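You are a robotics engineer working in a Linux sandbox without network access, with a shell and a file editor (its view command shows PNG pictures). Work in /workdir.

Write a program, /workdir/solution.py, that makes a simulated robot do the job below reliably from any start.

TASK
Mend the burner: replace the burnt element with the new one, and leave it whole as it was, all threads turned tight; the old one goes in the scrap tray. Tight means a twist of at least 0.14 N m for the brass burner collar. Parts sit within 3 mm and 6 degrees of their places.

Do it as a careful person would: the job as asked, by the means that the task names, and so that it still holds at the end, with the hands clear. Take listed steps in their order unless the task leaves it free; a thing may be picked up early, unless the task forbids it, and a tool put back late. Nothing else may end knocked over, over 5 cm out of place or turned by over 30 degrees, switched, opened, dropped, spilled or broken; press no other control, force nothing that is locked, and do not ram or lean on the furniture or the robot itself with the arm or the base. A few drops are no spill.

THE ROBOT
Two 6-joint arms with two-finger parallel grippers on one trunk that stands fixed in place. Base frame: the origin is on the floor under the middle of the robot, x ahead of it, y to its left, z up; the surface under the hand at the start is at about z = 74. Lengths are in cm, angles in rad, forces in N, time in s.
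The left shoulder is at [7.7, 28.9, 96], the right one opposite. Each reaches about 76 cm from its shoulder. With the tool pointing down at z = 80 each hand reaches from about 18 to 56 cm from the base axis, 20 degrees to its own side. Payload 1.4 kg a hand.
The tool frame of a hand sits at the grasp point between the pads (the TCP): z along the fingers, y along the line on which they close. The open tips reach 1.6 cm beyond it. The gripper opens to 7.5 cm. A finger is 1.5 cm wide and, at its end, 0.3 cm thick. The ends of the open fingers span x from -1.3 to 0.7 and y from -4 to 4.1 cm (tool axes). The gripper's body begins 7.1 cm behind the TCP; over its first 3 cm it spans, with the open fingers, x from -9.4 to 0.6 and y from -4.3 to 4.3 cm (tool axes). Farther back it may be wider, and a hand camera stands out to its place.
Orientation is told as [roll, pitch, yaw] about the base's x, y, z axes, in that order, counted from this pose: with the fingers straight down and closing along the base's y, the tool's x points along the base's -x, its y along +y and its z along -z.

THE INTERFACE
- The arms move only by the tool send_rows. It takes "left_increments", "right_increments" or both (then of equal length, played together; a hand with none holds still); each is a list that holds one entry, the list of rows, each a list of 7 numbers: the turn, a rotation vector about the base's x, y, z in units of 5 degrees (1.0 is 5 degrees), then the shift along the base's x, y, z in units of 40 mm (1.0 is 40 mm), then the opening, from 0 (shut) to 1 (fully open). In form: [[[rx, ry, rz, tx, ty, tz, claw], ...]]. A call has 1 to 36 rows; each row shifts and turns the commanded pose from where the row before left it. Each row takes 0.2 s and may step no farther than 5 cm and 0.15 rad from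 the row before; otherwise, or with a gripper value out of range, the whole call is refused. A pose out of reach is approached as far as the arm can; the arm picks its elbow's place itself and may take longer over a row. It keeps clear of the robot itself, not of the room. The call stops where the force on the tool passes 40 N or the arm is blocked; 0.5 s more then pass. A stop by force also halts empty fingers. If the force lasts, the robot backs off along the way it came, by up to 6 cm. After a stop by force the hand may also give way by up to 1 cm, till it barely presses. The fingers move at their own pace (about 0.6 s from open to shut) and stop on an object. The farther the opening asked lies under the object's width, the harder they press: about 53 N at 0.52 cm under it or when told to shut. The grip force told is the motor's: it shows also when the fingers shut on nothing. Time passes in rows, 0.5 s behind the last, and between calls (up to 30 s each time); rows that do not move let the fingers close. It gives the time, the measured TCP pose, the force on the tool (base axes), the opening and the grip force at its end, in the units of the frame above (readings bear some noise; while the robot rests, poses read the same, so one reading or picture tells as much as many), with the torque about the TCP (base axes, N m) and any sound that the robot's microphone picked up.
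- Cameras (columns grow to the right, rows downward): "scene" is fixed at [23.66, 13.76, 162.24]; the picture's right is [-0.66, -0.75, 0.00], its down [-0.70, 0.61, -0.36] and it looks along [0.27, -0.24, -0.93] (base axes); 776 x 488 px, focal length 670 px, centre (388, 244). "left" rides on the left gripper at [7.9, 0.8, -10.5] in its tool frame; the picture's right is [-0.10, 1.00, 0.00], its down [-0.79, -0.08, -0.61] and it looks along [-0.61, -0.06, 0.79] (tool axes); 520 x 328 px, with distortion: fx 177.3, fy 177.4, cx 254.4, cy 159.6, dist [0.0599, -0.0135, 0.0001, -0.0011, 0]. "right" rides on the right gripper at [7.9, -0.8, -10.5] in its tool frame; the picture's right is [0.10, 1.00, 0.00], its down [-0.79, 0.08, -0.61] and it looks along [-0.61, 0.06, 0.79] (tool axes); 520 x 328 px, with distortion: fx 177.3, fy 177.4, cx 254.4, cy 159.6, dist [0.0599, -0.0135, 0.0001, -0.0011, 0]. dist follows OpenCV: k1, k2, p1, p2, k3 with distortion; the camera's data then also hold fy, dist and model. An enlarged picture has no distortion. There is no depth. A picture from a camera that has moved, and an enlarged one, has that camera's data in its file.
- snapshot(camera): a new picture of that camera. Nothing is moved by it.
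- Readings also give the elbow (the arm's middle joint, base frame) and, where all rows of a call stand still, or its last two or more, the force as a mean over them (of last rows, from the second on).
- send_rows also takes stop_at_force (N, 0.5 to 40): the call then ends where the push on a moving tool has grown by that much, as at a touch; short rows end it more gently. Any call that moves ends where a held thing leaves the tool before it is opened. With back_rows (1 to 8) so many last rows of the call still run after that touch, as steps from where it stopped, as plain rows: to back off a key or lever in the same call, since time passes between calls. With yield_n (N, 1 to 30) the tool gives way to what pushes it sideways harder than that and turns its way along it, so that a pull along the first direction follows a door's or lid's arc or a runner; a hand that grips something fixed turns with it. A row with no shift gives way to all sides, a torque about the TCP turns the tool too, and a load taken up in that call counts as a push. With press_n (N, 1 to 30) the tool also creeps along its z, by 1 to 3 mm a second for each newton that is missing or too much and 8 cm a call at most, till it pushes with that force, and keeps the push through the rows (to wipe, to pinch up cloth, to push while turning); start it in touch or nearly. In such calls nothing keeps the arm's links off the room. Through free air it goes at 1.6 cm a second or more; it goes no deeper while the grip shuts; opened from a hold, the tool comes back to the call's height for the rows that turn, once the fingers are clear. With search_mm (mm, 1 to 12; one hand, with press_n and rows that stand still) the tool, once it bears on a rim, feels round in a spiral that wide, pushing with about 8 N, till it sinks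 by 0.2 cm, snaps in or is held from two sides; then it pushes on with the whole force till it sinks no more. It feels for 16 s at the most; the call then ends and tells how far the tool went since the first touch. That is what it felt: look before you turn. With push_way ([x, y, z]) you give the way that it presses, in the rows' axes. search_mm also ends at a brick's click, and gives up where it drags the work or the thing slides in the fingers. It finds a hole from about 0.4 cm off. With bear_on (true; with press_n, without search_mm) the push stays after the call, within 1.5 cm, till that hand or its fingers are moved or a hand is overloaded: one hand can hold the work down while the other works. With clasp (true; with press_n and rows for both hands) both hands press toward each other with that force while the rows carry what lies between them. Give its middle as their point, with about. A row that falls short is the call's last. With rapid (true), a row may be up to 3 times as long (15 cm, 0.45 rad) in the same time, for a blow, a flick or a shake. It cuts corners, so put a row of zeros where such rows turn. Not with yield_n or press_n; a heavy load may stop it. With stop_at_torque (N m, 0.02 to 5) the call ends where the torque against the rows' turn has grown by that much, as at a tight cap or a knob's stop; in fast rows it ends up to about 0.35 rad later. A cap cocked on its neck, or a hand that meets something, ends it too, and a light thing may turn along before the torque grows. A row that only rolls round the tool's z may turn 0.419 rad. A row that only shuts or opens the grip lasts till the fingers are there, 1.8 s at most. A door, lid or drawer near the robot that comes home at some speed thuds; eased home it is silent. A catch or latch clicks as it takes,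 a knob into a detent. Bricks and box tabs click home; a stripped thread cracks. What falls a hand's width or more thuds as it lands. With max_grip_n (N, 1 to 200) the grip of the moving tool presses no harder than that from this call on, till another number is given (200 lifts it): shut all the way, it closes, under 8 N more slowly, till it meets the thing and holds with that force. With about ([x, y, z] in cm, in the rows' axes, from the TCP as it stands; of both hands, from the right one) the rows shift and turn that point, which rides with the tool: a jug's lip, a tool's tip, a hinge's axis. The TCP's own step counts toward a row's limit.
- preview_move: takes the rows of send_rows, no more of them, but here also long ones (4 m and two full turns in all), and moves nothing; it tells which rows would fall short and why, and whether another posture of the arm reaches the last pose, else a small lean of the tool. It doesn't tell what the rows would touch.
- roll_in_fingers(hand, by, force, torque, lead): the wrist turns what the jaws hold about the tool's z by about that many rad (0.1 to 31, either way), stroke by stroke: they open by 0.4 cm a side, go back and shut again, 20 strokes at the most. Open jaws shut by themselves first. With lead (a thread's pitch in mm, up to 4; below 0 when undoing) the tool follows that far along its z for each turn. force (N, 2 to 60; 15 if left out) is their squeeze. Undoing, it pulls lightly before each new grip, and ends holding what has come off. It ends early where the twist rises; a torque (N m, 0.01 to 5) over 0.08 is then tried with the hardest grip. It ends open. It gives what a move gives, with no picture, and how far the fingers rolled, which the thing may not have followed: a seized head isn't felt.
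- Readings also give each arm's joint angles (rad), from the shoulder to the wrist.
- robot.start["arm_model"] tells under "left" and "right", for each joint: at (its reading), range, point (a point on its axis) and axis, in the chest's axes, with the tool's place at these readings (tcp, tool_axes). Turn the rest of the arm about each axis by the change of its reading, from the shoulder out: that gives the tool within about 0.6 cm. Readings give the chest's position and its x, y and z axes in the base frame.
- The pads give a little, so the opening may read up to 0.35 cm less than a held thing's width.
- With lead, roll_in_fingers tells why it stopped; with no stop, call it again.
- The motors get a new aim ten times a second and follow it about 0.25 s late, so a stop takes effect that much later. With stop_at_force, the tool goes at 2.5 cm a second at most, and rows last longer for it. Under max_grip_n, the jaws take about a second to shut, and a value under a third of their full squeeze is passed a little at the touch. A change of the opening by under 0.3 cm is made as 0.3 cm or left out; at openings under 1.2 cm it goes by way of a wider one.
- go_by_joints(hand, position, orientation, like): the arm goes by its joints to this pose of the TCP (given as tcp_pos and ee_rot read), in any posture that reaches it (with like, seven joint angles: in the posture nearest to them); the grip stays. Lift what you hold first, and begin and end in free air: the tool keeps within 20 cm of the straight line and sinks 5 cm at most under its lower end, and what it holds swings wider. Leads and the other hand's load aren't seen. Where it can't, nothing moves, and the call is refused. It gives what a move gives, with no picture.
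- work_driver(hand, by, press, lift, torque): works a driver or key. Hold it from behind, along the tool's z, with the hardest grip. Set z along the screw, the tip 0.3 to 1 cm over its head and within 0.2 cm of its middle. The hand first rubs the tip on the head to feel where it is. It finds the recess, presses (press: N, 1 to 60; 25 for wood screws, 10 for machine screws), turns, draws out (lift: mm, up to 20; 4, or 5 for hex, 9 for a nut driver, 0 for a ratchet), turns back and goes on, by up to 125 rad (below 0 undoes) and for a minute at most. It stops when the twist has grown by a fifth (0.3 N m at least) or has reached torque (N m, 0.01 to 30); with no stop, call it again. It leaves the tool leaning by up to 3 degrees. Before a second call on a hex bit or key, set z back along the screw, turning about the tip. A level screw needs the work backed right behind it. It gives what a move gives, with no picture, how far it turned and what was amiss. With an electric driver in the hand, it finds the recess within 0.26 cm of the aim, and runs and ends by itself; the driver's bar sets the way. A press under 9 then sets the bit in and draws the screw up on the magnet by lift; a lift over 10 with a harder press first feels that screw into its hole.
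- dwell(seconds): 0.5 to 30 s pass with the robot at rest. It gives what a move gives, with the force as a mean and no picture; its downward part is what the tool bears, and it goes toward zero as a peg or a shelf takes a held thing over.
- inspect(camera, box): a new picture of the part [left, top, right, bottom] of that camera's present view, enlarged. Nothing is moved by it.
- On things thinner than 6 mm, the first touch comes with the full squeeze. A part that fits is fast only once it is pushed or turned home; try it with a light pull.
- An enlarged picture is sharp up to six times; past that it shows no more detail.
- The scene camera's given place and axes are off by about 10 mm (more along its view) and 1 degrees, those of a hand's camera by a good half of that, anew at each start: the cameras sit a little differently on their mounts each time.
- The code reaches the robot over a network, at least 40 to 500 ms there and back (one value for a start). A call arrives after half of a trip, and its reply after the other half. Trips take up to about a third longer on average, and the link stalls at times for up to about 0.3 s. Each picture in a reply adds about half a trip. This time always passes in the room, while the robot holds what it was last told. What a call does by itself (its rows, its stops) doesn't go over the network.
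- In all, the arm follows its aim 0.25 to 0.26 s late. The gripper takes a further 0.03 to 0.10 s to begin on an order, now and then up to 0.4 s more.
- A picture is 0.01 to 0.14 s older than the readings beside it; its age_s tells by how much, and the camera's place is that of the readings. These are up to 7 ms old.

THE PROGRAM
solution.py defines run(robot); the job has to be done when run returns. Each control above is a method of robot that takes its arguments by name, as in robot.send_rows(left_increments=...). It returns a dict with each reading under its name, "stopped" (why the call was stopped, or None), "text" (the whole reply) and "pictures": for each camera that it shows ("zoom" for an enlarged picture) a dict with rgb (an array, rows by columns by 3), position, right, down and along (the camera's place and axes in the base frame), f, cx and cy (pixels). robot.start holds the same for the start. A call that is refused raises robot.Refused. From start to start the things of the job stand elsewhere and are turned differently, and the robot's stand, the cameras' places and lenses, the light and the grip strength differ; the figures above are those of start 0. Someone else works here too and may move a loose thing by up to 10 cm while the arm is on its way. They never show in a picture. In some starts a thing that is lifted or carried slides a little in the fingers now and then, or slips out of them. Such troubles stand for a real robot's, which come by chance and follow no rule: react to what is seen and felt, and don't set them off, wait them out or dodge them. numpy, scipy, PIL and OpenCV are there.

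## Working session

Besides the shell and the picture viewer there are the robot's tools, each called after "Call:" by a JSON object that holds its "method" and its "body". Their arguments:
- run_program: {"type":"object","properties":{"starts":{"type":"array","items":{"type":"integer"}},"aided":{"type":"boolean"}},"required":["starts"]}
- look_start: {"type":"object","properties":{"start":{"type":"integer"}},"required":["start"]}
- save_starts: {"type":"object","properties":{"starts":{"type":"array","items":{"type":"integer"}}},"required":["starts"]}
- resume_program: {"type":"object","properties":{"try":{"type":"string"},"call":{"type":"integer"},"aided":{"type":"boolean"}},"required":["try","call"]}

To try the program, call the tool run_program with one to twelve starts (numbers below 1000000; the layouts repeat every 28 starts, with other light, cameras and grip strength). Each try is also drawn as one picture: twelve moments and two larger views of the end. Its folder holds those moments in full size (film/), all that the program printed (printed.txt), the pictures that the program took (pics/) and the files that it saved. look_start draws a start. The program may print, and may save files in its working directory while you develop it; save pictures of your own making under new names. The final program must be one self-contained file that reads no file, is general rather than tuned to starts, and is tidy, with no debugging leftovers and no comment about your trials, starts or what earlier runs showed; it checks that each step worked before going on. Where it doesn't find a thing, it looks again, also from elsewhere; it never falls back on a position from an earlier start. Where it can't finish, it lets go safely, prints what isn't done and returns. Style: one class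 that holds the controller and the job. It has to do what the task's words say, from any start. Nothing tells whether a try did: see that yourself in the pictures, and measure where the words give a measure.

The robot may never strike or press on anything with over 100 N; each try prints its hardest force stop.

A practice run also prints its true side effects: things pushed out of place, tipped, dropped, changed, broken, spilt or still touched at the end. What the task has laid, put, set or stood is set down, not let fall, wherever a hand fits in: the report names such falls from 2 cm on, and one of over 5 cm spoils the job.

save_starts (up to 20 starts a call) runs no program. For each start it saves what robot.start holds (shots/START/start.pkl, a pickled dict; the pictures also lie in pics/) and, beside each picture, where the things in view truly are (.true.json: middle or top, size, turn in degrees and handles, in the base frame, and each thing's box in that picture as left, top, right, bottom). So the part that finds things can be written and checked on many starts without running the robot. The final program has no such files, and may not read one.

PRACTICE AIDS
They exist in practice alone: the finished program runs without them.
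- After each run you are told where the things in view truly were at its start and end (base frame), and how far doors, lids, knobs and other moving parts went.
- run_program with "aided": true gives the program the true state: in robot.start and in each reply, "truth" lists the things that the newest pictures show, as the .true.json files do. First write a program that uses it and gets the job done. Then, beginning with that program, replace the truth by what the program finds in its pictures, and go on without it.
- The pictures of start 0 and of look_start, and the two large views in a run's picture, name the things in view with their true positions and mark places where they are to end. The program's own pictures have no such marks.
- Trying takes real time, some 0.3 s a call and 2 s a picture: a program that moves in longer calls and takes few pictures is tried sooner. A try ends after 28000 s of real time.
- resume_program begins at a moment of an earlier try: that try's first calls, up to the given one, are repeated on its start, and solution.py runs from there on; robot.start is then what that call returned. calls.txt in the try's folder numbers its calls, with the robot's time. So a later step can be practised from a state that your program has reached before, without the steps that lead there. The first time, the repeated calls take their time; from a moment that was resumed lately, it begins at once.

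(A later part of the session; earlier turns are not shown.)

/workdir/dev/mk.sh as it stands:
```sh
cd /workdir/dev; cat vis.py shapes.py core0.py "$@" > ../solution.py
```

```bash
cd /workdir/src && head -n 290 d_job.py
```

```text
    # ------------------------------------------------------------------------------------------ planning

    def stack_top(self, without=None):
        return max([6.2] + [extent(name, at)[1] for name, at in self.stack.items() if name != without])

    def obstacles(self, without=None):
        """Upright cylinders round the known things: x, y, radius and top."""
        burner = self.place.get("burner")
        steps = [] if burner is None else [(7.8, 1.7), (5.2, 5), (3, self.stack_top(without))]
        found = [(*burner[:2, 3], radius, TABLE_Z + top) for radius, top in steps]
        found += [(*middle_of(name, frame)[:2], 7.5 if name == "tray" else 3.2, extent(name, frame)[1])
                  for name, frame in self.place.items() if name not in ("burner", without)]
        return np.reshape(found, (-1, 4))

    def strain(self, hand, tools):
        """The cost of tool poses near the joints' ends or the robot's trunk; infinite where the arm cannot go."""
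        gap, cost = off_trunk(tools), np.full(len(tools), np.inf)
        near = (gap > 0) & (norm(tools[:, :3, 3] - self.shoulder(hand), axis=1) < 74)
        if near.any():
            (joints, reached, _), (low, high) = self.solve(hand, tools[near]), self.limits(hand)
            tight = np.maximum(COMFORT - np.minimum(joints - low, high - joints), 0) / (COMFORT + 1e-3)
            cost[near] = np.where(alike(reached, tools[near], 0.005, 0.1), 2 * (tight ** 2).sum(1), np.inf)
        return cost + np.maximum(1 - gap / 1.5, 0) ** 2

    def effort(self, hand, tools, name):
        """The cost of taking or leaving a part at these tool poses, coming from above; infinite where it cannot be."""
        gap, sight = (clearance(tools, self.obstacles(without=name), hull) for hull in (HULL, SIGHT_LINE))
        spread = np.outer((1, -1), PARTS[name].width / 2 + np.r_[0.3, 1.4]).ravel()
        tips = carried(tools, list(product((0.7, -0.8), spread, [1.6])))
        sunk = self.surface(ZENITH, tips.reshape(-1, 3), [name]).reshape(tips.shape[:2]) - tips[..., 2]
        able = (gap > -0.3) & (tips[..., 2].min(1) > TABLE_Z + (-0.5 if self.load else 0.15))
        cost = np.where(able, np.maximum(0.8 - gap, 0) ** 2 + 3 * np.clip(sunk.max(1), 0, 1) + (sight < 0), np.inf)
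        for height in (0, 6):
            able = np.isfinite(cost)
            cost[able] += self.strain(hand, up(height) @ tools[able])
        return cost

    def awkwardness(self, hand, tools, sideways=False):
        """The cost of tool poses: for a turned or rolled wrist, and for coming low over what is not bare table."""
        heading = np.arctan2(-tools[:, 0, 1], tools[:, 1, 1]) - self.bearing(tools[:, :3, 3], hand)
        turn, roll = np.arccos(np.cos(heading)), abs(tools[:, 2, 1])
        points = carried(tools, [(0, 3.7, 1.6), (0, -3.7, 1.6), HULL[0, :3]])
        cells = np.clip((points[..., :2] - GRID[0, 0, :2]) / CELL, 0, np.array(self.room.shape) - 1).astype(int)
        low = points[..., 2] < TABLE_Z + np.r_[3, 3, 10]
        unknown = low & (self.room[cells[..., 0], cells[..., 1]] < (0.5, 0.5, 3))
        cost = 0.3 * (turn - 1.5 * sideways) ** 2 + 4 * roll ** 2 + 0.15 * unknown.sum(1)
        return np.where((turn < 1.6) & (roll < 0.35) & (tools[:, 2, 2] < -0.25), cost, np.inf)

    def reluctance(self, hand, point):
        """The cost of working at a point with this hand."""
        stretch = max(norm(point[:2] - self.shoulder(hand)[:2]) - 48, 0)
        return 0.5 * (hand != self.hand) + 0.7 * (hand not in self.calibrated) + 0.1 * stretch

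    def grips(self, hand, name):
        """The tool's poses on a part by which the hand can take it, or holds it, with their costs."""
        frame = self.where(name)
        if name == self.load:
            return (inv(frame) @ self.tool())[None], np.zeros(1)
        upright, frame = tilt(frame) < 0.2, up(max(TABLE_Z - extent(name, frame)[0], 0)) @ frame
        first = self.bearing(frame[:3, 3], hand) - yaw(frame) if upright else np.arctan2(frame[2, 1], frame[2, 0])
        best = PARTS[name].lean
        choices = [(first + step * np.pi / 12, lean) for step in range(24) for lean in best + 0.125 * np.arange(-30, 30)
                   if (0 <= lean < 1.1 if upright else abs(lean) < np.pi)]
        grips, leans = np.array([grip_on(name, *choice) for choice in choices]), np.array(choices)[:, 1]
        costs = self.awkwardness(hand, frame @ grips) + 4 * np.minimum((leans - best) ** 2, 0.5)
        if name == "new" and upright and not self.pins_seen:
            costs += 3 * (leans < best)  # from a steeper hand the pins are hidden under the element
        if hand == self.hand:
            costs -= 1.5 * alike(frame @ grips, self.tool(), 0.06, 0.7)
        for tool in self.foiled:
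            costs += 2 * alike(frame @ grips, tool, 0.45, 2)
        able = np.isfinite(costs)
        costs[able] += self.effort(hand, frame @ grips[able], name)
        able = np.isfinite(costs)
        return grips[able], costs[able] + self.reluctance(hand, frame[:3, 3])

    def spots(self, hand, name, shared):
        """The best places on the bare table for a part, with their costs; if shared, near both hands."""
        room = self.room.copy()
        for x, y, radius, _ in self.obstacles(without=name):
            room = np.minimum(room, norm(GRID[..., :2] - (x, y), axis=2) - min(radius + 1.3, 7))
        reach = {side: norm(GRID[..., :2] - self.shoulder(side)[:2], axis=2) for side in SIDE}
        cost = 0.05 * norm(GRID - self.place["burner"][:3, 3], axis=2) + 0.5 * np.maximum(5.5 - room, 0) ** 2
        for side in SIDE if shared else [hand]:
            cost += 0.15 * np.maximum(abs(reach[side] - 41) - 8, 0)
        cost += 0.1 * np.maximum(GRID[..., 0] - max(self.place["burner"][0, 3], 40), 0)
        if name != "new" and "new" in self.place:
            cost += 0.3 * np.maximum(14 - norm(GRID - self.place["new"][:3, 3], axis=2), 0)
        cost[(room < 3.7) | (GRID[..., 0] < 26) | (GRID[..., 1] * SIDE[hand] < -18)] = np.inf
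        return [(cost[cell], pose(place=GRID[cell])) for cell in islice(peaks_of(-cost, 5, -20), 6)]

    def goals(self, hand, name, support, shared):
        """The poses on a support that a part may be given, with their costs."""
        turns = np.arange(24) * np.pi / 12
        if support == "burner":
            seat = up(PARTS[name].seat + THREAD * (name == "collar"))
            if name == "new":
                return [(0, seat @ spin(self.sockets + turn)) for turn in (0, np.pi)]
            return [(0.8 * (turn > 0 and name != "collar"), seat @ spin(turn)) for turn in turns]
        if support == "tray":
            places = [(0.3 * np.hypot(x, y), pose(place=(x, y, 0.4))) for x, y in product((0, 2, -2), (0, 1.2, -1.2))]
        else:
            places = self.spots(hand, name, shared)
        sockets = yaw(self.place["burner"]) + self.sockets
        return [(cost + (name == "new") * abs(np.sin(turn - sockets)), place @ spin(turn))
                for cost, place in places for turn in turns]

    def plan_with(self, hand, name, grips, support, slant, shared):
        """The cheapest plan to leave a part on a support, slanted about the line on which the fingers close."""
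        (grips, grip_costs), goals = grips, self.goals(hand, name, support, shared)
        if not len(grips) or not goals:
            return None
        base = self.place.get(support, up(0))
        slants = np.array([lying(name, slant * grip[:3, 1]) if slant else up(0) for grip in grips])
        poses = np.array([goal for _, goal in goals])[:, None] @ slants
        tools = (base @ poses @ grips).reshape(-1, 4, 4)
        costs = np.add.outer([cost for cost, _ in goals], grip_costs).ravel()
        costs += self.awkwardness(hand, tools, sideways=support == "table" and abs(slant) > 1)
        order = np.argsort(costs)[:np.isfinite(costs).sum()]
        totals = np.full(len(costs), np.inf)
        for first in range(0, len(order), 300):
            batch = order[first:first + 300]
            if totals.min() > costs[batch[0]] + 0.1:
                totals[batch] = costs[batch] + self.effort(hand, tools[batch], name)
        best = totals.argmin()
        if np.isinf(totals[best]):
            return None
        return Plan(totals[best], hand, grips[best % len(grips)], support, poses.reshape(-1, 4, 4)[best])

    def plan(self, name, support):
        """How to get a part onto a support or, failing that, how to put it on the table for a better grip."""
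        grips = {hand: self.grips(hand, name) for hand in ([self.hand] if self.load else SIDE)}
        rights = PARTS[name].rights
        unfit = name in self.regrip or self.load == "new" and not self.pins_seen
        for slant in (0, rights / 2, rights, np.pi / 2):
            for onto in dict.fromkeys((support, "table")):
                if onto == "burner" and (slant or unfit):
                    continue
                plans = [self.plan_with(hand, name, grips[hand], onto, signed, onto != support)
                         for hand in grips for signed in {slant, -slant}]
                if any(plans):
                    return min(filter(None, plans), key=lambda plan: plan.cost)
        raise Stuck(f"no hand can bring the {title(name)} to the {support}")

    # ------------------------------------------------------------------------------------------ moving parts

    def check_hold(self, slipped):
        """Notice a part that has left the fingers."""
        name = self.load
        if name and (slipped or self.read("opening") < 0.5 * PARTS[name].width):
            self.place[name], self.load = self.where(name), None
            self.lost.append(name)
            raise Mishap(f"the {title(name)} slipped out of the fingers")

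    def approach(self, name, grip):
        """Bring the open fingers down round a part, and centre them on it by sight."""
        above = extent(name, up(0))[1] - PARTS[name].band[0] + 0.8
        landmark = "burner" if name in self.stack else name
        self.claw[self.hand] = min((PARTS[name].width + 2) / 7.5, 1.0)
        self.travel(up(above + 2.5) @ self.where(name) @ grip, exact=True)
        self.confirm(landmark)
        if name == "guard" and name in self.stack:
            self.observe(name)
        self.foiled.append(self.where(name) @ grip)
        self.move(up(above) @ self.where(name) @ grip, self.where(name) @ grip, pace=0.8, exact=True)
        for slack in (1, 1, 1.3, 1.7, 2.5):
            self.confirm(landmark)
            miss = (inv(self.where(name) @ grip) @ self.tool())[:3, 3]
            if abs(miss[1]) < slack * (0.07 if name == "new" else 0.1) and norm(miss) < slack * 0.2:
                return
            self.move(self.where(name) @ grip, pace=0.5, exact=True)
        raise Mishap(f"the fingers do not get round the {title(name)}")

    def take(self, name, support):
        """Pick a part up, by a grip that suits where it is to go."""
        self.pins_seen = False
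        for again in (False, True, True):
            plan = self.plan(name, support)
            if again and plan.hand == self.hand and alike(self.where(name) @ plan.grip, self.tool(), 0.06, 0.7):
                break
            if again:
                self.rise(3)
            self.use(plan.hand)
            self.approach(name, plan.grip)
            if name != "new" or tilt(self.where(name)) > 0.2:
                break
            self.foiled.pop()
            self.find_pins()
        tool = self.tool()
        self.fingers(0, PARTS[name].force)
        if abs(self.read("opening") - PARTS[name].width) > 0.5:
            raise Mishap(f"the fingers did not close on the {title(name)}")
        frame, seated = self.where(name), name in self.stack
        (self.stack if seated else self.place).pop(name)
        self.load, self.whole, self.foiled = name, False, []
        self.record(name, frame)
        if name == "collar" and seated:
            self.draw_off(tool, inv(self.place["burner"]) @ frame)
        else:
            self.push(up(2 + seated * PARTS[name].entry) @ tool)
        self.check_load()

    def draw_off(self, tool, seated):
        """Lift the collar a little and, if the burner stays behind, on upward with its bore clear of the dish."""
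        self.push(up(1.5) @ tool, shake=0.5)
        pic = self.shoot(apply(self.place["burner"], (0, 0, 3)), 7)
        seen = self.measure(pic, "burner", [self.place["burner"]], (0.05, 0.05, 0.05, 0.4, 0.4, 0.6))
        burner = seen.frame if seen.share > 0.5 else self.place["burner"]
        self.observe("collar")
        if (inv(burner) @ self.where("collar"))[2, 3] < seated[2, 3] + 0.5:
            self.load, self.stack["collar"], self.thread = None, seated, "on"
            self.push(tool)
            raise Mishap("the collar is not free yet")
        centred = self.carrying(pose(rot([0, 0, yaw(self.where("collar"))]), apply(burner, (0, 0, seated[2, 3]))))
        self.move(up(1.5) @ centred, exact=True)
        self.push(up(PARTS["collar"].entry + 2.8) @ centred)

    def check_load(self):
        """See how the part lies in the fingers now."""
        if not self.observe(self.load, least=0.45):
            self.regrip.add(self.load)
        elif self.load == "new" and not self.pins_seen and apart(self.tool(), self.place["burner"]) > 6:
            self.find_pins()

    def carrying(self, frame):
        """The tool's pose that gives its load this pose."""
        return frame @ inv(self.where(self.load)) @ self.tool()

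    def lower(self, goal):
        """Take the load down to a pose, and on till the soft arm lags because the load bears on something."""
        tool = self.carrying(goal)
        height = self.tool()[2, 3] - tool[2, 3]
        for level in (*np.linspace(height, -0.5, int(max(height, 0) / 1.6) + 2)[1:], -0.9, -1.3, -1.7):
            self.push(up(level) @ tool, pace=0.3, shake=0.5)
            if self.tool()[2, 3] > tool[2, 3] + level + 0.35:
                break

    def ease_down(self, goal):
        """Take the load down to a pose in small steps, so that it cannot press on a loose part that it meets."""
        tool = self.carrying(goal)
        for level in np.arange(self.tool()[2, 3] - tool[2, 3], 0, -0.3)[1:]:
            self.push(up(level) @ tool, pace=0.3)
            if self.tool()[2, 3] > tool[2, 3] + level + 0.38:
                self.rise(PARTS[self.load].entry + 2.5)
                if self.view(goal[:3, 3], 0, 0.5, 0, 19):
                    self.confirm("burner")
                    self.confirm("guard" if "guard" in self.stack else "dish")
                raise Mishap(f"the {title(self.load)} caught on its way down")

    def wiggle(self, goal):
        """Feel round with the load, pushing it down toward a pose."""
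        tool = self.carrying(goal)
        tool[2, 3] = self.tool()[2, 3] - 0.7
        aim, phase = nudged(self.as_read([tool])[0], self.slack()), np.linspace(0, 6 * np.pi, 34)
        circles = np.cos(np.outer(phase, (0, 0, 1.6, 1, 1, 0)) + (0, 0, 0, 0, np.pi / 2, 0))
        widths = np.outer(np.sin(phase / 6) ** 2, (0, 0, 0.15, 0.6, 0.6, 0))
        self.send([nudged(aim, step) for step in circles * widths])

    def seen_in_burner(self):
        """Measure the load's pose in the burner. One that has swung in the fingers needs a new plan."""
        self.confirm("burner")
        self.check_load()
        if tilt(self.where(self.load)) > 0.2:
            raise Mishap(f"the {title(self.load)} has swung in the fingers")
        return inv(self.place["burner"]) @ self.where(self.load)

    def seat(self, goal):
        """Centre the load over the burner by sight, and slide it home."""
        name = self.load
        if name == "collar":
            goal = pose(place=self.stack.get("guard", self.stack.get("dish"))[:3, 3] * (0.5, 0.5, 0)) @ goal
        for height, tolerance in ((1, 0), (0.5, 0.07), (0.5, 0.08), (0.5, 0.1), (0.5, 0.12)):
            self.move(self.carrying(up(PARTS[name].entry + height) @ self.place["burner"] @ goal), pace=0.6, exact=True)
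            if apart(self.seen_in_burner(), goal) < tolerance:
                break
        if name == "collar":
            self.ease_down(up(0.5) @ self.place["burner"] @ goal)
        for wiggles in (False, True):
            if wiggles:
                self.wiggle(self.place["burner"] @ goal)
            self.lower(self.place["burner"] @ goal)
            if self.is_home(name, self.seen_in_burner()):
                return
        raise Mishap(f"the {title(name)} did not go home")

    def is_home(self, name, frame):
        """Whether a part with this pose in the burner is on its seat, or the collar on its thread."""
        highest = PARTS[name].seat + 0.25 + THREAD * (name == "collar")
        return frame[2, 3] < highest and norm(frame[:2, 3]) < 0.45 and tilt(frame) < 0.09
```

```bash
cd /workdir/src && tail -n +291 d_job.py; cat dev.py x8.py mk.sh ed.py
```

```text
    def set_down(self, goal):
        """Stand the load on the table or in the tray."""
        self.move(self.carrying(up(1.2) @ goal), pace=0.8)
        self.lower(goal)
        if extent(self.load, self.where(self.load))[0] > extent(self.load, goal)[0] + 0.9:
            self.room = np.minimum(self.room, np.maximum(norm(GRID[..., :2] - goal[:2, 3], axis=2) - 3, 0))
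            raise Mishap(f"something lies where the {title(self.load)} was to go")

    def release(self, support):
        """Let go of the load, draw the fingers up, and see that it stays."""
        name, frame = self.load, self.where(self.load)
        self.push(up(-0.1) @ self.tool())
        self.load = None
        self.regrip.discard(name)
        (self.stack if support == "burner" else self.place)[name] = None
        self.record(name, frame)
        self.fingers(PARTS[name].width + 2)
        self.rise(extent(name, up(0))[1] - PARTS[name].band[0] + 2.5)
        if support == "burner":
            self.confirm("burner")
        self.confirm(name)

    def put(self, support):
        """Carry the load to a support, or to the table if it needs another grip, and leave it there."""
        name = self.load
        for again in (False, True, True, True):
            plan = self.plan(name, support)
            height = 2.5 + PARTS[name].entry * (plan.support == "burner")
            above = self.carrying(up(height) @ self.place.get(plan.support, up(0)) @ plan.goal)
            if again and alike(above, self.tool(), 0.15, 1.8):
                break
            self.travel(above)
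            self.check_load()
            if plan.support != "table":
                self.confirm(plan.support)
        if plan.support == "burner":
            self.seat(plan.goal)
        else:
            self.set_down(self.place.get(plan.support, up(0)) @ plan.goal)
        self.release(plan.support)

    def is_on(self, name, support):
        if support == "burner":
            screwed_on = name == "collar" and self.thread == "tight"
            return name in self.stack and (screwed_on or self.is_home(name, self.stack[name]))
        if name not in self.place or name in self.lost:
            return False
        if support == "tray":
            return (abs(middle_of(name, inv(self.place["tray"]) @ self.place[name])) < (4.5, 3.6, 2.8)).all()
        return apart(self.place[name], self.place["burner"]) > 8

    def bring(self, name, support):
        """Get a part one stage nearer to being on its support, and the collar to being tight."""
        if name == "collar" and support == "burner" and self.is_on(name, support):
            return self.tighten()
        if name == "collar" and name in self.stack and self.thread != "off":
            self.unscrew()
        if not self.load:
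            self.take(name, support)
        self.put(support)

    # ------------------------------------------------------------------------------------------ the thread

    def collar_grip(self, heading, lean, hand=None):
        """The tool's pose on the collar, at a heading counted from the arm's own."""
        foot = apply(self.place["burner"], (0, 0, self.stack["collar"][2, 3]))
        return pose(place=foot) @ grip_on("collar", self.bearing(foot, hand) + heading, lean)

    def reach_for_collar(self, way):
        """Put the best hand round the collar. Gives its lean, and its headings through a stroke in this way."""
        headings, options = 0.13 * np.arange(-12, 13), []
        for hand, lean in product(SIDE, (0.1, 0.25, 0.4, 0.55, 0.7)):
            efforts = self.effort(hand, np.array([self.collar_grip(h, lean, hand) for h in headings]), "collar")
            cost = self.reluctance(hand, self.place["burner"][:3, 3]) + 3 * abs(lean - PARTS["collar"].lean)
            options += [(cost - 0.15 * count + 0.02 * abs(2 * first + count - len(headings))
                         + 0.5 * efforts[first:first + count].max(), hand, lean, first, count)
                        for count in range(6, 20) for first in range(len(headings) - count + 1)]
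        cost, hand, lean, first, count = min(options)
        if np.isinf(cost):
            raise Stuck("no hand can turn the collar")
        headings = headings[first:first + count][::way]
        self.use(hand)
        self.approach("collar", inv(self.where("collar")) @ self.collar_grip(headings[0], lean))
        self.foiled = []
        return lean, headings

    def screwed(self, tool, angle, press):
        """A tool's pose on the collar, turned along the thread and pushed down by press cm."""
        return up(PITCH * angle / (2 * np.pi) - press) @ about(self.place["burner"][:3, 3], (0, 0, angle)) @ tool

    def stroke(self, turn, press, **options):
        """Grip the collar and turn it, pushing down. False if its twist stopped the hand."""
        tool = self.tool()
        self.fingers(0, PARTS["collar"].force)
        angles = np.linspace(0, turn, int(abs(turn) / 0.13) + 2)[1:]
        return self.push(*[self.screwed(tool, angle, press) for angle in angles], pace=2.5, **options)

    def swing_back(self, lean, heading):
        """Stop pushing, open the fingers and take them round to a heading. Gives the collar's height over its seat."""
        self.push(self.tool())
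        self.fingers(7.5)
        turn = difference(self.tool(), self.collar_grip(heading, lean))[2]
        self.move(*[self.collar_grip(heading + left, lean)
                    for left in np.linspace(turn, 0, int(abs(turn) / 0.4) + 2)[1:]])
        self.cov[SLOT["burner"], SLOT["burner"]] += np.diag([0, 0, 0.03, 0.1, 0.1, 0]) ** 2
        self.confirm("burner")
        if not self.observe("collar"):
            raise Mishap("the collar is not seen on the burner")
        for _ in range(3):
            if not alike(self.collar_grip(heading, lean), self.tool(), 0.035, 0.35):
                self.move(self.collar_grip(heading, lean))
        return self.stack["collar"][2, 3] - PARTS["collar"].seat

    def unscrew(self):
        """Turn the collar up its thread till it rises no more, at first holding the burner down by it."""
        lean, headings = self.reach_for_collar(1)
        height, heights, span = self.stack["collar"][2, 3] - PARTS["collar"].seat, [], np.ptp(headings)
        count = int(np.ceil(4 / span))
        for _ in range(int(40 / span)):
            self.thread = "off" if height > THREAD - 0.2 else "on"
            self.stroke(span, 0.8 * (height < 0.05))
            height = self.swing_back(lean, headings[0])
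            heights.append(height)
            if self.thread == "off" and len(heights) > count and height - heights[-1 - count] < 0.07:
                return self.rise(5)
        raise Mishap("the collar does not come up its thread")

    def tighten(self):
        """Screw the collar down till it is on its seat and bears the twist; if it jams, it is put on anew."""
        lean, headings = self.reach_for_collar(-1)
        height, firm = self.stack["collar"][2, 3] - PARTS["collar"].seat, 0
        for _ in range(int(40 / np.ptp(headings))):
            free, self.thread = 2 * np.pi * height / PITCH - 0.9, "on"
            if height < 0.2 and (firm or free < 0.5):
                if self.twist_home(np.ptp(headings)):
                    self.thread = "tight" if self.swing_back(lean, headings.mean()) < 0.2 else "on"
                    return self.rise(5)
            elif firm > 1:
                self.rise(5)
                if height < THREAD - 0.1:
                    self.unscrew()
                return self.take("collar", "burner")
            else:
                ran = self.stroke(-min(free, np.ptp(headings)), 0.5, stop_at_torque=0.1)
                firm = 0 if ran and self.read("moment")[2] < TIGHT else firm + 1
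            height = self.swing_back(lean, headings[0])
        raise Mishap("the collar does not go down its thread")

    def twist_home(self, span):
        """Turn the collar step by step, holding the burner down by it. True once the twist is measured as tight."""
        tool, turn, firm = self.tool(), 0, 0
        self.fingers(0, PARTS["collar"].force)
        while turn < span and firm < 4:
            turn += 0.04 if firm else 0.1
            self.push(self.screwed(tool, -turn, 1 + 0.4 * firm), pace=3)
            twist = self.read("moment")[2]
            firm = firm + 1 if twist > TIGHT / 2 else 0
            if twist > TIGHT + 0.1:
                break
        return self.call("dwell", seconds=0.5)[f"{self.hand}_moment"][2] > TIGHT

    # ------------------------------------------------------------------------------------------ the job

    def survey(self):
        """Map the bare table on both sides of the burner."""
        burner = self.place["burner"][:3, 3]
        for side in (-12, 12):
            if self.view(burner + rot([0, 0, self.bearing(burner)]) @ (-4, side, 0)):
                self.map_table()
        self.surveyed = True

    def back_off(self):
        """Get the hand clear after a mishap."""
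        if not self.load and self.claw[self.hand] == 0:
            with suppress(Mishap):
                self.push(self.tool())
            self.fingers(self.read("opening") + 1.7)
        if self.tool()[2, 3] < TABLE_Z + 20:
            self.rise(PARTS[self.load].entry + 2.5 if self.load else 6)

    def to_do(self):
        """What is left of the job, in order: each part that has to be moved, and where to."""
        order = ["new", *(("ring", "dish") if "ring" in self.things() else ["guard"]), "collar", "dome"]
        loose = [] if self.thread == "tight" else ["collar"]
        missing = list(dropwhile(lambda name: self.is_on(name, "burner") and name not in loose, order))
        clearing = [(name, "table") for name in missing[:0:-1]] + [("old", "tray")]
        return [step for step in clearing if not self.is_on(*step)] + [(name, "burner") for name in missing]

    def next_step(self):
        """The method that comes next, with its arguments; None once the job is done."""
        if self.lost:
            return self.find, "burner" if "burner" in self.lost else self.lost[0]
        if not self.surveyed:
            return self.survey,
        for name, support in self.to_do()[:1]:
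            return (self.bring, name, support) if self.load in (None, name) else (self.put, "table")

    def work(self):
        """Take step after step, getting over mishaps, till nothing is left to do."""
        tries, mishaps, shaken = Counter(), Counter(), False
        while step := (self.back_off,) if shaken else self.next_step():
            tries[step] += 1
            if tries[step] > (40 if shaken else 12):
                raise Stuck("a step failed again and again")
            try:
                step[0](*step[1:])
                shaken = False
            except Mishap as mishap:
                print(f"Trying again: {mishap}.")
                shaken = True
                mishaps[self.load] += 1
                if self.load and mishaps[self.load] % 3 == 0:
                    self.regrip.add(self.load)

    def let_go(self):
        """Set down what the hand still holds, and take the hand away."""
        troubles = Mishap, Stuck, self.robot.Refused
        for in_place in (False, False, True, True):
            with suppress(*troubles):
                if self.load and in_place:
                    frame = self.where(self.load)
                    self.lower(up(TABLE_Z - extent(self.load, frame)[0]) @ frame)
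                    self.release("table")
                elif self.load:
                    self.put("table")
        for leave in (self.back_off, self.withdraw):
            with suppress(*troubles):
                leave()

    def mend(self):
        try:
            self.work()
            print("The burner is mended.")
        except (Stuck, self.robot.Refused) as trouble:
            left = [f"{title(name)} to the {support}" for name, support in self.to_do()]
            left += ["tightening the collar"] * (self.thread != "tight")
            print(f"Giving up: {trouble}. Not done: {'; '.join(left)}.")
        finally:
            self.let_go()


def run(robot):
    Mender(robot).mend()

# ================= development only
import zlib, pickle, builtins, traceback, time as _time
def print(*a, **k):
    with open('out.txt','a') as f: builtins.print(*a,file=f)
TRUE={'burner':'incense burner','new':'new element','old':'burnt element','guard':'clay guard ring','ring':'clay guard ring','dish':'steel incense dish','collar':'brass burner collar','dome':'pierced copper dome','tray':'scrap tray','block':'spares block'}
HALF={'burner':3.1,'new':1.2,'old':1.2,'guard':.85,'ring':.85,'dish':.75,'collar':2.55,'dome':2.9,'tray':1.1,'block':.85}
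np.set_printoptions(suppress=True,linewidth=200)
_fit=fit
def fit(pic,guess,model,spread):
    out=_fit(pic,guess,model,spread)
    b=Dev.me
    if b is not None and b.log:
        pts,px,nr,st=model(out.frame)
        if len(pts)>3:
            seen,clear=edge_offsets(pic,px,nr,st,3)
            b.log[-1].setdefault('fits',[]).append(dict(pixels=px.astype(np.float32),ok=(clear>.2)&(abs(seen)<1.2),share=out.share,F=out.frame,guess=guess,spread=spread))
        b.share=out.share
    return out
class Dev(Mender):
    me=None; SKIP=('robot','log','states','now','lenses','arms')
    def __init__(s,robot,resume=None):
        Dev.me=s; s.log=[]; s.states={}; s.calls=0; s.tr={}; s.share=0; s.fresh=set()
        if resume:
            D=pickle.load(open(f'/workdir/runs/{resume[0]}/log.pkl','rb')); b=D['states'][resume[1]]; s.__dict__.update(pickle.loads(b if b[0]==0x80 else zlib.decompress(b))); s.lenses=D['lenses']; s.arms=D['arms']
            s.__dict__.setdefault('surveyed',True); s.__dict__.setdefault('thread','tight' if s.__dict__.get('tight') else 'on')
            s.robot=robot; s.now=robot.start if 'clock' in robot.start else s.lastnow; s.calls=resume[1]
        else: super().__init__(robot)
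        s.note(robot.start)
    def note(s,r):
        if r.get('truth') and r.get('pictures'): s.fresh=set()
        for o in r.get('truth') or []:
            if 'centre' in o: s.tr[o['name']]=o; s.fresh.add(o['name'])
    def keep(s):
        s.lastnow={k:v for k,v in s.now.items() if k not in('pictures','truth','arm_model')}
        s.states[s.calls]=zlib.compress(pickle.dumps({k:v for k,v in s.__dict__.items() if k not in s.SKIP}),1)
    def call(s,control,**k):
        s.keep(); s.calls+=1
        if s.calls>LIMIT: raise SystemError('too many calls')
        r=super().call(control,**k); s.note(r); s.lastcall=(control,k)
        if 'clock' in r:
            extra=[l for l in r['text'].split('\n') if not l.startswith(('clock','left_','right_','chest','stops so far','left joints','right joints'))]
            if extra or r['stopped']: print('  !!',s.calls,r['stopped'],extra)
        return r
    def picture(s,*a,**k):
        pic=super().picture(*a,**k)
        import inspect
        st=[f.function for f in inspect.stack(0)[1:8] if f.function!='shoot']
        s.log.append(dict(call=s.calls,hand=s.hand,tag='/'.join(list(dict.fromkeys(st))[:3]),pic={k:v for k,v in pic.items() if k not in('tone','rgb','hidden','soft','maps')},jpg=cv2.imencode('.jpg',pic['rgb'],[1,96,7,0x111111])[1],hidden=cv2.imencode('.png',pic['hidden'].astype(np.uint8))[1],
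            truth={n:s.tr[n] for n in s.fresh},tool=s.tool(),things={n:s.where(n) for n in s.things()},load=s.load,stack=dict(s.stack),opening=float(s.read('opening')),joints=s.read('joint angles'),reading=s.reading()))
        return pic
    def err(s,name):
        o=s.tr.get(TRUE[name])
        if o is None or TRUE[name] not in s.fresh or name not in s.things(): return ''
        F=s.where(name); return 'true %s t%d y%d err %s'%(o['centre'],o['tilt'],o['yaw'],(apply(F,(0,0,HALF[name]))-o['centre']).round(2))
    def observe(s,name,*a,**k):
        ok=super().observe(name,*a,**k); F=s.where(name); s.log[-1]['name']=name
        print('   obs',s.calls,name,'H' if name==s.load else 'S' if name in s.stack else '','%.2f'%s.share,'' if ok else 'FAIL',F[:3,3].round(2),'t%.1f y%.0f'%(np.degrees(tilt(F)),np.degrees(yaw(F))),s.err(name))
        return ok
    def find_pins(s):
        super().find_pins(); s.log[-1]['name']='pins'; print('   pins',s.calls,s.pins_seen,'y%.0f'%np.degrees(yaw(s.where('new'))),s.err('new'))
    def push(s,*t,**k):
        r=super().push(*t,**k); d=difference(t[-1],s.tool())
        print('   mv',s.calls,'~'*(k.get('shake',0)>0),s.tool()[:3,3].round(1),'miss',d[3:].round(2),'%.3f'%norm(d[:3]),'sag',s.sag[s.hand][3:].round(2),s.now[s.hand+'_ft_force']); return r
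    def show(s,tag=''):
        h=s.hand; r=s.now; print(tag,s.calls,r['clock'],h[0],s.tool()[:3,3].round(2),'F',r.get(h+'_mean force',r[h+'_ft_force']),'M',r[h+'_moment'],'op',r[h+'_opening'],r[h+'_grip_force'])
    def dump(s):
        s.keep(); pickle.dump(dict(log=s.log,states=s.states,tr=s.tr,lenses=s.lenses,arms=s.arms),open('log.pkl','wb'))
RESUME=None; LIMIT=800
def run(robot):
    b=Dev(robot,RESUME); t=_time.time(); c=_time.process_time()
    try: job(b)
    except Exception: print(traceback.format_exc()[-1500:])
    finally: b.dump(); print('END calls',b.calls,'clock',b.now['clock'],'real %.0f cpu %.0f'%(_time.time()-t,_time.process_time()-c))
def traced(name):
    f=getattr(Mender,name)
    def g(s,*a,**k):
        s.show('>'+name+' '+' '.join(x for x in a if isinstance(x,str)))
        return f(s,*a,**k)
    setattr(Dev,name,g)
for n in 'take put seat set_down release unscrew tighten twist_home find calibrate survey back_off wiggle draw_off let_go'.split(): traced(n)
def job(b): b.mend()
cd /workdir/src; cat [a-k]_*.py dev.py "$@" > ../solution.py; python -m py_compile ../solution.py
class F:
    def __init__(s,p): s.p='/workdir/src/'+p; s.s=open(s.p).read()
    def sub(s,a,b,new):
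        i=s.s.index(a); j=s.s.index(b,i) if b else len(s.s); s.s=s.s[:i]+new+s.s[j:]; return s.w()
    def rep(s,a,b):
        assert s.s.count(a)==1,(s.s.count(a),a); s.s=s.s.replace(a,b); return s.w()
    def w(s): open(s.p,'w').write(s.s); return s
A,B,C,D=map(F,('a_data.py','b_geo.py','c_ctl.py','d_job.py'))
```

```bash
cd /workdir/src && cat b_geo.py | head -c 27000
```

```text
# ---------------------------------------------------------------------------------------------- geometry

def rot(vector):
    """Rotation matrix of a rotation vector."""
    return cv2.Rodrigues(np.array(vector, float))[0]


def pose(turn=np.eye(3), place=(0, 0, 0)):
    """Pose of a rotation matrix and a position."""
    out = np.eye(4)
    out[:3, :3], out[:3, 3] = turn, place
    return out


def spin(angle):
    """A turn about z."""
    return pose(rot([0, 0, angle]))


def about(pivot, vector):
    """A turn by a rotation vector about a point."""
    turn = rot(vector)
    return pose(turn, pivot - turn @ pivot)


def attitude(heading, lean):
    """The tool's axes with the fingers leaning from straight down toward a heading."""
    return rot([0, 0, heading]) @ rot([0, np.pi - lean, 0])


def square_up(axes):
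    """The rotation matrix nearest to three rounded axes."""
    u, _, v = np.linalg.svd(np.array(axes, float).T)
    return u @ v


def nudged(frame, step):
    """The pose turned about its own origin by step[:3] and shifted by step[3:]."""
    return pose(rot(step[:3]) @ frame[:3, :3], frame[:3, 3] + step[3:])


def difference(a, b):
    """The step that nudges pose b onto pose a."""
    turn = Rotation.from_matrix(a[..., :3, :3] @ b[..., :3, :3].swapaxes(-1, -2))
    return np.concatenate([turn.as_rotvec(), a[..., :3, 3] - b[..., :3, 3]], -1)


def alike(a, b, turn, shift):
    step = difference(a, b)
    return (norm(step[..., :3], axis=-1) < turn) & (norm(step[..., 3:], axis=-1) < shift)


def apply(frame, points):
    return np.asarray(points, float) @ frame[:3, :3].T + frame[:3, 3]


def carried(frames, points):
    """The places of points on each of many poses."""
    return np.asarray(points, float) @ frames[:, :3, :3].swapaxes(1, 2) + frames[:, None, :3, 3]


def twists(axes, pivot):
    """The twists (columns) of unit turns about, and unit shifts along, three axes through a point."""
    return np.block([[axes, np.zeros((3, 3))], [np.cross(pivot, axes.T).T, axes]])


def tilt(frame):
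    return np.arccos(np.clip(frame[2, 2], -1, 1))


def yaw(frame):
    return np.arctan2(frame[1, 0] - frame[0, 1], frame[0, 0] + frame[1, 1])


def apart(a, b):
    """The level distance between two poses."""
    return norm(a[:2, 3] - b[:2, 3])


def title(name):
    return PARTS[name].title if name in PARTS else name


def extent(name, frame):
    """The lowest and the highest z of a thing."""
    rims = np.vstack([profile(shape)[0] + (0, at[2, 3]) for shape, at in BODIES[name]])
    middle, swing = frame[2, 3] + rims[:, 1] * frame[2, 2], rims[:, 0] * np.sin(tilt(frame))
    return (middle - swing).min(), (middle + swing).max()


def middle_of(name, frame):
    return apply(frame, (0, 0, np.mean(extent(name, up(0)))))


def lying(name, turn):
    """The pose of a thing, turned by a rotation vector, that lies on the plane z = 0 over the origin."""
    frame = pose(rot(turn))
    return pose(rot(turn), (*-middle_of(name, frame)[:2], -extent(name, frame)[0]))


def clearance(tools, obstacles, hull=HULL):
    """How far points that ride with the hand keep off the table and off upright cylinders, at each pose."""
    points = carried(tools, hull[:, :3])[:, :, None]
    beside = norm(points[..., :2] - obstacles[:, :2], axis=3) - obstacles[:, 2]
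    gaps = np.maximum(beside, points[..., 2] - obstacles[:, 3])
    return (np.dstack([gaps, points[..., 2] - TABLE_Z]) - hull[:, 3:]).min((1, 2))


def off_trunk(tools):
    """How far the hand keeps off the robot's trunk, at each pose."""
    points = carried(tools, HULL[:, :3])
    return np.maximum(points[..., 0] - HULL[:, 3] - 17, abs(points[..., 1]) - 43).min(1)


def resting_poses(name):
    """The ways in which a thing may lie over the origin: its poses, how far they may be off, and if it is askew."""
    doubt = (0.06, 0.06, 0.15, 2.5, 2.5, 1.5) if name == "burner" else (0.04, 0.04, 0.2, 1.5, 1.5, 0.4)
    if name not in PARTS:
        return [([spin(step * np.pi / 12) for step in range(6 if name == "burner" else 12)], doubt, False)]

    def tilted(tilts):
        return [spin(turn) @ lying(name, (angle, 0, 0)) for angle in tilts
                for turn in np.linspace(0, 2 * np.pi, 1 + int(11.5 * np.sqrt(np.sin(angle))), endpoint=False)]
    return [([up(0)], doubt, False), (tilted((0, *PARTS[name].rests)), doubt, False),
            (tilted(np.linspace(0, 1 if name == "guard" else np.pi, 8)), (0.2, 0.2, 0.2, 1.5, 1.5, 1.5), True)]


def grip_on(name, heading, lean):
    """The tool's pose on a part, with the part's axis between the middles of the pads."""
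    low, high = PARTS[name].band
    corners = np.array([0.8, -0.7]) * np.sin(lean) + 0.6 * np.cos(lean)
    height = low + corners.max() if abs(lean) < np.pi / 2 else high + corners.min()
    return pose(attitude(heading, lean), (0, 0, height)) @ pose(place=(0.1, 0, -1))


# ---------------------------------------------------------------------------------------------- vision

def to_pixels(pic, points):
    """Pixels of points in the camera's frame."""
    return points[..., :2] / np.maximum(points[..., 2:], 0.1) * pic["f"] + (pic["cx"] - 0.5, pic["cy"] - 0.5)


def to_rays(pic, pixels):
    flat = (np.asarray(pixels, float) - (pic["cx"] - 0.5, pic["cy"] - 0.5)) / pic["f"]
    return np.concatenate([flat, np.ones_like(flat[..., :1])], -1)


def sample(image, pixels):
    pixels = pixels.astype(np.float32)
    return cv2.remap(image, pixels[..., 0], pixels[..., 1], cv2.INTER_LINEAR, borderMode=cv2.BORDER_REPLICATE)


def tone(colours):
    """Light, redness and yellowness of colours, on a scale whose steps do not change with the lighting."""
    return np.log(np.asarray(colours, np.float32) + 12) @ np.float32([[0.3, 1, 0], [0.5, -1, 1], [0.2, 0, -1]])


def in_view(pic, pixels):
    """Which pixels lie in the picture and clear of the hand."""
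    height, width = pic["hidden"].shape
    inside = (pixels > 3).all(-1) & (pixels < (width - 4, height - 4)).all(-1)
    inside[inside] = ~pic["hidden"][tuple(pixels[inside][:, ::-1].astype(int).T)]
    return inside


def profile(shape):
    rows = SHAPES[shape]
    return np.array([row[:2] for row in rows], float), np.array([row[2] for row in rows[1:]], float)


def placed(bodies, frame):
    return [(shape, frame @ at) for shape, at in bodies]


def cast(bodies, rays):
    """Depth and colour of what each ray from the camera meets first."""
    depth = np.full(len(rays), np.inf)
    colour = np.tile(np.array(TABLE, float), (len(rays), 1))
    for shape, frame in bodies:
        corners, colours = profile(shape)
        eye, ways = inv(frame)[:3, 3], rays @ inv(frame)[:3, :3].T
        ball = norm(corners * (1.5 if shape in SQUARE else 1, 1), axis=1).max()
        near = np.flatnonzero(norm(np.cross(eye, ways), axis=1) < ball * norm(ways, axis=1))
        if not len(near):
            continue
        way, start, run = ways[near, None], corners[:-1], np.diff(corners, axis=0)
        length = norm(run, axis=1)
        a, b = run[:, 1] / length, -run[:, 0] / length
        k, m = a * start[:, 0] + b * (start[:, 1] - eye[2]), b * way[..., 2]
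        with np.errstate(all="ignore"):
            if shape in SQUARE:
                t = np.array([(k - s * a * eye[i]) / (m + s * a * way[..., i]) for i in (0, 1) for s in (1, -1)])
            else:
                qa = a * a * (way[..., :2] ** 2).sum(-1) - m * m
                qb = a * a * (way[..., :2] @ eye[:2]) + k * m
                root = np.sqrt(np.maximum(qb * qb - qa * (a * a * (eye[:2] @ eye[:2]) - k * k), 0))
                t = np.array([(-qb - root) / qa, (-qb + root) / qa])
            x, y, z = (eye[i] + t * way[..., i] for i in range(3))
            r = (np.maximum(abs(x), abs(y)) if shape in SQUARE else np.hypot(x, y)) - start[:, 0]
            z = z - start[:, 1]
            along = a * z - b * r
            hit = (abs(a * r + b * z) < 1e-3) & (along >= 0) & (along <= length) & (t > 0)
        t = np.where(hit, t, np.inf).min(0)
        first = t.min(1) < depth[near]
        depth[near[first]], colour[near[first]] = t.min(1)[first], colours[t.argmin(1)[first]]
    return depth, colour


def outline(shape, frame, spacing):
    """Points and tangents, in the camera's frame, of a solid's edges and silhouette."""
    corners, _ = profile(shape)
    eye = inv(frame)[:3, 3]
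    points, tangents = [], []
    for r, z in corners[corners[:, 0] > 0]:
        if shape in SQUARE:
            s = np.linspace(-r, r, int(2 * r / spacing) + 3)[1:-1]
            for quarter in range(4):
                turn = rot([0, 0, quarter * np.pi / 2])
                points.append(np.c_[s * 0 + r, s, s * 0 + z] @ turn.T)
                tangents.append(np.tile(turn[:, 1], (len(s), 1)))
        else:
            s = np.linspace(0, 2 * np.pi, max(int(2 * np.pi * r / spacing), 12), endpoint=False)
            points.append(np.c_[r * np.cos(s), r * np.sin(s), s * 0 + z])
            tangents.append(np.c_[-np.sin(s), np.cos(s), s * 0])
    for (r, z), (dr, dz) in zip(corners, np.diff(corners, axis=0)):
        if abs(dz) < 0.05:
            continue
        if shape in SQUARE:
            sides = product((1, -1), repeat=2)
        else:
            cosine = (r + dr / dz * (eye[2] - z)) / max(norm(eye[:2]), 1e-6)
            if abs(cosine) >= 1:
                continue
            angles = np.arctan2(eye[1], eye[0]) + np.arccos(cosine) * np.array([1, -1])
            sides = zip(np.cos(angles), np.sin(angles))
        count = int(np.hypot(dr, dz) / spacing * 1.3) + 1
        s = (np.arange(count) + 0.5) / count
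        for x, y in sides:
            run = np.array([dr * x, dr * y, dz])
            points.append((r * x, r * y, z) + s[:, None] * run)
            tangents.append(np.tile(run / norm(run), (count, 1)))
    return apply(frame, np.vstack(points)), np.vstack(tangents) @ frame[:3, :3].T


def drawn(pic, points, tangents):
    """Those edge points that lie in the picture, with their pixels and normals."""
    pixels = to_pixels(pic, points)
    along = to_pixels(pic, points + 0.01 * tangents) - pixels
    normals = along[:, ::-1] * (1, -1) / (norm(along, axis=1, keepdims=True) + 1e-9)
    keep = (points[:, 2] > 2) & in_view(pic, pixels)
    return points[keep], pixels[keep], normals[keep]


def solid_edges(pic, bodies, others=(), spacing=0.2):
    """A model of solids: for a pose it gives the visible edge points, their pixels, normals and colour steps."""
    def model(frame):
        scene = placed(bodies, frame)
        lines = [outline(shape, at, spacing) for shape, at in scene]
        points, pixels, normals = drawn(pic, *map(np.vstack, zip(*lines)))
        scene += others
        keep = cast(scene, to_rays(pic, pixels))[0] > points[:, 2] - 0.12
        points, pixels, normals = points[keep], pixels[keep], normals[keep]
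        ahead, behind = (cast(scene, to_rays(pic, pixels + s * normals))[1] for s in (1, -1))
        steps, keep = tone(ahead) - tone(behind), np.flatnonzero(norm(ahead - behind, axis=1) > 20)
        marks = np.c_[pixels * frame[2, 3] // (0.7 * spacing * pic["f"]), normals * steps[:, :1] > 0]
        keep = keep[np.unique(marks[keep], axis=0, return_index=True)[1]]  # edges that fall together count once
        return points[keep], pixels[keep], normals[keep], steps[keep]
    return model


def finger_edges(pic, opening):
    """The same kind of model for the outline of the camera's own fingers."""
    points, tangents = [], []
    for side in (1, -1):
        line = (FINGER + (0, opening / 2, 0)) * (1, side, 1)
        for a, b in zip(line, line[1:]):
            count = int(np.clip(norm(b - a) / 0.1, 2, 10))
            points.extend(a + (np.arange(count)[:, None] + 0.5) / count * (b - a))
            tangents.extend([side * (a - b)] * count)

    def model(frame):
        shown = drawn(pic, apply(frame, points), tangents @ frame[:3, :3].T)
        return *shown, np.tile([1.0, 0, 0], (len(shown[0]), 1))
    return model


def edge_offsets(pic, pixels, normals, steps, reach):
    """How far along its normal each expected edge is seen (px), and how well it answers to its step (0 to 1)."""
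    offsets = np.arange(-reach - 1.5, reach + 1.51, 0.5)
    line, along = pixels[:, None] + offsets[:, None] * normals[:, None], normals[:, None, ::-1] * (1.5, -1.5)
    strip = sum(sample(pic["soft"], line + s * along) for s in (-1, 0, 1)) / 3
    size = norm(strip[:, 5:-1] - strip[:, 1:-5], axis=2)
    change, offsets = tone(strip[:, 6:]) - tone(strip[:, :-6]), offsets[3:-3]
    hue = norm(steps[:, 1:], axis=1, keepdims=True) + 1e-6
    by_hue = np.maximum(np.einsum("nkc,nc->nk", change[..., 1:], steps[:, 1:]), 0) / hue ** 2
    by_light = np.tanh(abs(change[..., 0]) / 0.08) * np.where(change[..., 0] * steps[:, :1] > 0, 1, 0.75)
    blend = 0.7 * np.minimum(hue / 0.5, 1)
    quality = (blend * np.tanh(by_hue / 0.3) + (1 - blend) * by_light) * np.tanh(size / 8)
    quality[:, 1:-1] *= (size[:, 1:-1] >= size[:, :-2]) & (size[:, 1:-1] > size[:, 2:])
    best = 1 + (quality * size ** 0.1 * np.exp(-0.5 * (offsets / reach) ** 2))[:, 1:-1].argmax(1)
    rows = np.arange(len(best))
    before, middle, after = (size[rows, best + i] for i in (-1, 0, 1))
    fine = np.clip(0.5 * (after - before) / np.maximum(2 * middle - before - after, 1e-6), -1, 1)
    return offsets[best] + 0.5 * fine, np.clip(quality[rows, best] * 1.6 - 0.3, 0, 1)


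def edge_maps(pic, shrink):
    """How clearly warmth and light rise in each of 16 directions, near each pixel of the shrunk picture."""
    if shrink not in pic["maps"]:
        small, hidden = (cv2.resize(pic[key].astype(np.float32), None, fx=shrink, fy=shrink,
                                    interpolation=cv2.INTER_AREA) for key in ("soft", "hidden"))
        tones, maps = tone(small), []
        for channel, faint in ((tones[..., 1] + tones[..., 2], 0.08), (tones[..., 0], 0.04)):
            dy, dx = np.gradient(channel)
            size = np.hypot(dx, dy) + 1e-6
            for angle in np.arange(16) * np.pi / 8:
                cosine = np.maximum(dx * float(np.cos(angle)) + dy * float(np.sin(angle)), 0) / size
                rise = size * size / (size * size + faint ** 2) * np.square(cosine * cosine * cosine)
                maps.append(np.where(hidden > 0, 0.3, 0.3 * rise + 0.7 * cv2.dilate(rise, None)))
        pic["maps"][shrink] = maps[:16], [np.maximum(maps[16 + i], 0.75 * maps[16 + (i + 8) % 16]) for i in range(16)]
    return pic["maps"][shrink]


def matches(pic, guess, model, spread):
    """The best few shifts of a guessed pose for laying its edges on the picture's: (score, pose) of each."""
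    points, pixels, normals, steps = model(guess)
    if len(points) < 12:
        return []
    shrink = 0.5 ** (max(round(2 * np.log2(np.ptp(pixels, axis=0).max() / 70)), 0) / 2)
    warm, light = edge_maps(pic, shrink)
    middle = points.mean(0)
    slope = np.c_[np.eye(2), -middle[:2] / middle[2]] * pic["f"] * shrink / middle[2]
    doubt = slope @ spread[3:, 3:] @ slope.T + np.eye(2)
    reach = np.minimum(2.5 * np.sqrt(np.diag(doubt)), 100).astype(int)
    shifts = np.stack(np.meshgrid(*(np.arange(-r, r + 1) for r in reach)), -1)
    score, every = 0, slice(None, None, len(points) // 200 + 1)
    for pixel, normal, step in zip(pixels[every], normals[every], steps[every]):
        way = round(np.arctan2(normal[1], normal[0]) * 8 / np.pi)
        blend = 0.7 * min(abs(step[1] + step[2]) / 0.5, 1)
        for maps, rise, weight in ((warm, step[1] + step[2], blend), (light, step[0], 1 - blend)):
            score += weight * cv2.getRectSubPix(maps[(way + 8 * (rise < 0)) % 16], tuple(2 * reach + 1),
                                                tuple((pixel + 0.5) * shrink - 0.5))
    score *= (1 - 0.02 * (shifts @ inv(doubt) * shifts).sum(-1)) / len(pixels[every])
    peaks = (score >= cv2.dilate(score, np.ones((5, 5)))) & (score > 0.8 * score.max())
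    gain = spread[3:, 3:] @ slope.T @ inv(doubt)
    return [(score[peaks][i], pose(place=gain @ shifts[peaks][i]) @ guess) for i in np.argsort(-score[peaks])[:3]]


def refine(pic, frame, guess, model, spread):
    """Pull a model's edges onto the nearest like edges of the picture."""
    firm = inv(spread)
    for wide in (0.05, 0.035, 0.02, 0.01, 0):
        points, pixels, normals, steps = model(frame)
        if len(points) < 12:
            return Fit(guess)
        span = np.ptp(pixels, axis=0).max()
        reach = np.clip(round(wide * span), 3, 12)
        seen, clear = edge_offsets(pic, pixels, normals, steps, reach)
        pull = np.c_[normals, -(normals * points[:, :2]).sum(1) / points[:, 2]] * pic["f"] / points[:, 2:]
        slope = np.c_[np.cross(points - frame[:3, 3], pull), pull]
        step, back = np.zeros(6), difference(guess, frame)
        for width in reach * np.array([1.0, 0.7, 0.5, 0.4, 0.3]):
            weight = clear / (1 + ((seen - slope @ step) / width) ** 2) ** 2 / EDGE_NOISE ** 2
            info = slope.T @ (slope * weight[:, None])
            step = np.linalg.solve(info + firm, slope.T @ (weight * seen) + firm @ back)
        frame = nudged(frame, step)
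    count = clear @ (abs(seen - slope @ step) < min(0.6 + 0.005 * span, 1.8))
    return Fit(frame, count / max(len(clear), 45), count, info)  # a few edges prove little


def fit(pic, guesses, model, spread):
    """The best fit of a model to a picture, from guessed poses (camera's frame) with the covariance spread."""
    starts = []
    for guess in guesses:
        ray = guess[:3, 3]
        count = min(int(45 / np.sqrt(ray @ inv(spread[3:, 3:]) @ ray)), 2 if len(guesses) < 8 else 0)
        for farther in 0.04 * np.arange(-count, count + 1):
            starts += [(*match, guess) for match in matches(pic, pose(place=farther * ray) @ guess, model, spread)]
    starts.sort(key=lambda start: -start[0])
    best = Fit(guesses[0])
    for _, frame, guess in starts[:4 + len(guesses) // 8]:
        best = max(best, refine(pic, frame, guess, model, spread), key=lambda found: found.share)
        if best.share > 0.8:
            break
    return best


def from_above(pic, image, height=0.0):
    """An image of a picture's size as it lies over the cells of the grid; zero where these are not seen."""
    points = apply(inv(pic["pose"]), GRID + (0, 0, height))
    pixels = to_pixels(pic, points)
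    steep = norm(points, axis=2) < 2.6 * (pic["pose"][2, 3] - TABLE_Z)
    return sample(image.astype(np.float32), pixels) * (in_view(pic, pixels) & (points[..., 2] > 2) & steep)


def edgy(pic):
    """Which pixels lie at an edge."""
    slope = norm(np.gradient(cv2.GaussianBlur(tone(pic["soft"]), (0, 0), 0.8), axis=(0, 1)), axis=(0, 3))
    return cv2.dilate(np.uint8(slope > 0.012 + 2 * np.percentile(slope, 25)), None) > 0


def bare_table(pic, burner):
    """The radius of bare table seen round each cell. The table is the plain surface next to the burner."""
    room = cv2.distanceTransform(np.uint8(from_above(pic, ~edgy(pic)) > 0.9), cv2.DIST_L2, 5) * CELL
    labels = cv2.connectedComponents(np.uint8(room > 0.7))[1]
    distance = norm(GRID - burner[:3, 3], axis=2)
    votes = (labels > 0) * (distance < 11) * np.exp(-distance / 3) * from_above(pic, pic["soft"].mean(2)) ** 4
    return room * (labels > 0) * (labels == np.bincount(labels.ravel(), votes.ravel()).argmax())


def disc_mean(cells, radius):
    kernel = cv2.getStructuringElement(cv2.MORPH_ELLIPSE, (2 * round(radius / CELL) + 1,) * 2)
    return cv2.filter2D(np.float32(cells), -1, kernel / kernel.sum())


def roundness(light, seen, radius):
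    """How much the edges near each cell run in circles round it."""
    dx, dy = np.gradient(light) * cv2.erode(seen, None)
    edges = (dx + 1j * dy) ** 2 / (dx * dx + dy * dy + 0.03 ** 2)
    x, y = np.mgrid[-7:8, -7:8] * CELL
    rings = np.exp(2j * np.arctan2(y, x)) * (np.hypot(x, y) > 0.7) * (np.hypot(x, y) < radius + 0.4)
    votes = cv2.filter2D(edges.real, -1, rings.real) + cv2.filter2D(edges.imag, -1, rings.imag)
    return cv2.dilate(np.maximum(votes, 0), None) / abs(rings).sum()


def likeness(pic, name, room):
    """How much each cell looks like the middle of a thing: of its tone and, for a part, round and amid bare table."""
    look, tones, edges = LOOKS[name], tone(pic["soft"]), edgy(pic)
    tones[..., 0] -= np.percentile(tones[..., 0], 85)
    like = ((tones > look.low) & (tones < look.high)).all(2) & (edges | (name != "new"))
    like, plain, light, seen = (from_above(pic, image, look.height)
                                for image in (like, ~edges, tones[..., 0], np.ones_like(like)))
    score = disc_mean(like, look.radius)
    if name not in PARTS:
        return cv2.GaussianBlur(score, (0, 0), 1.5)
    amid = disc_mean(plain * (0.3 + 0.7 * (room > 0)), look.radius + 4) / (disc_mean(seen, look.radius + 4) + 0.1)
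    return score * (0.3 + amid) * (0.02 + roundness(light, seen, look.radius))


def peaks_of(score, spacing, least):
    """The cells where a score peaks, the best first."""
    score = score.copy()
    while score.max() > least:
        cell = np.unravel_index(score.argmax(), score.shape)
        yield cell
        score[norm(GRID - GRID[cell], axis=2) < spacing] = least
```

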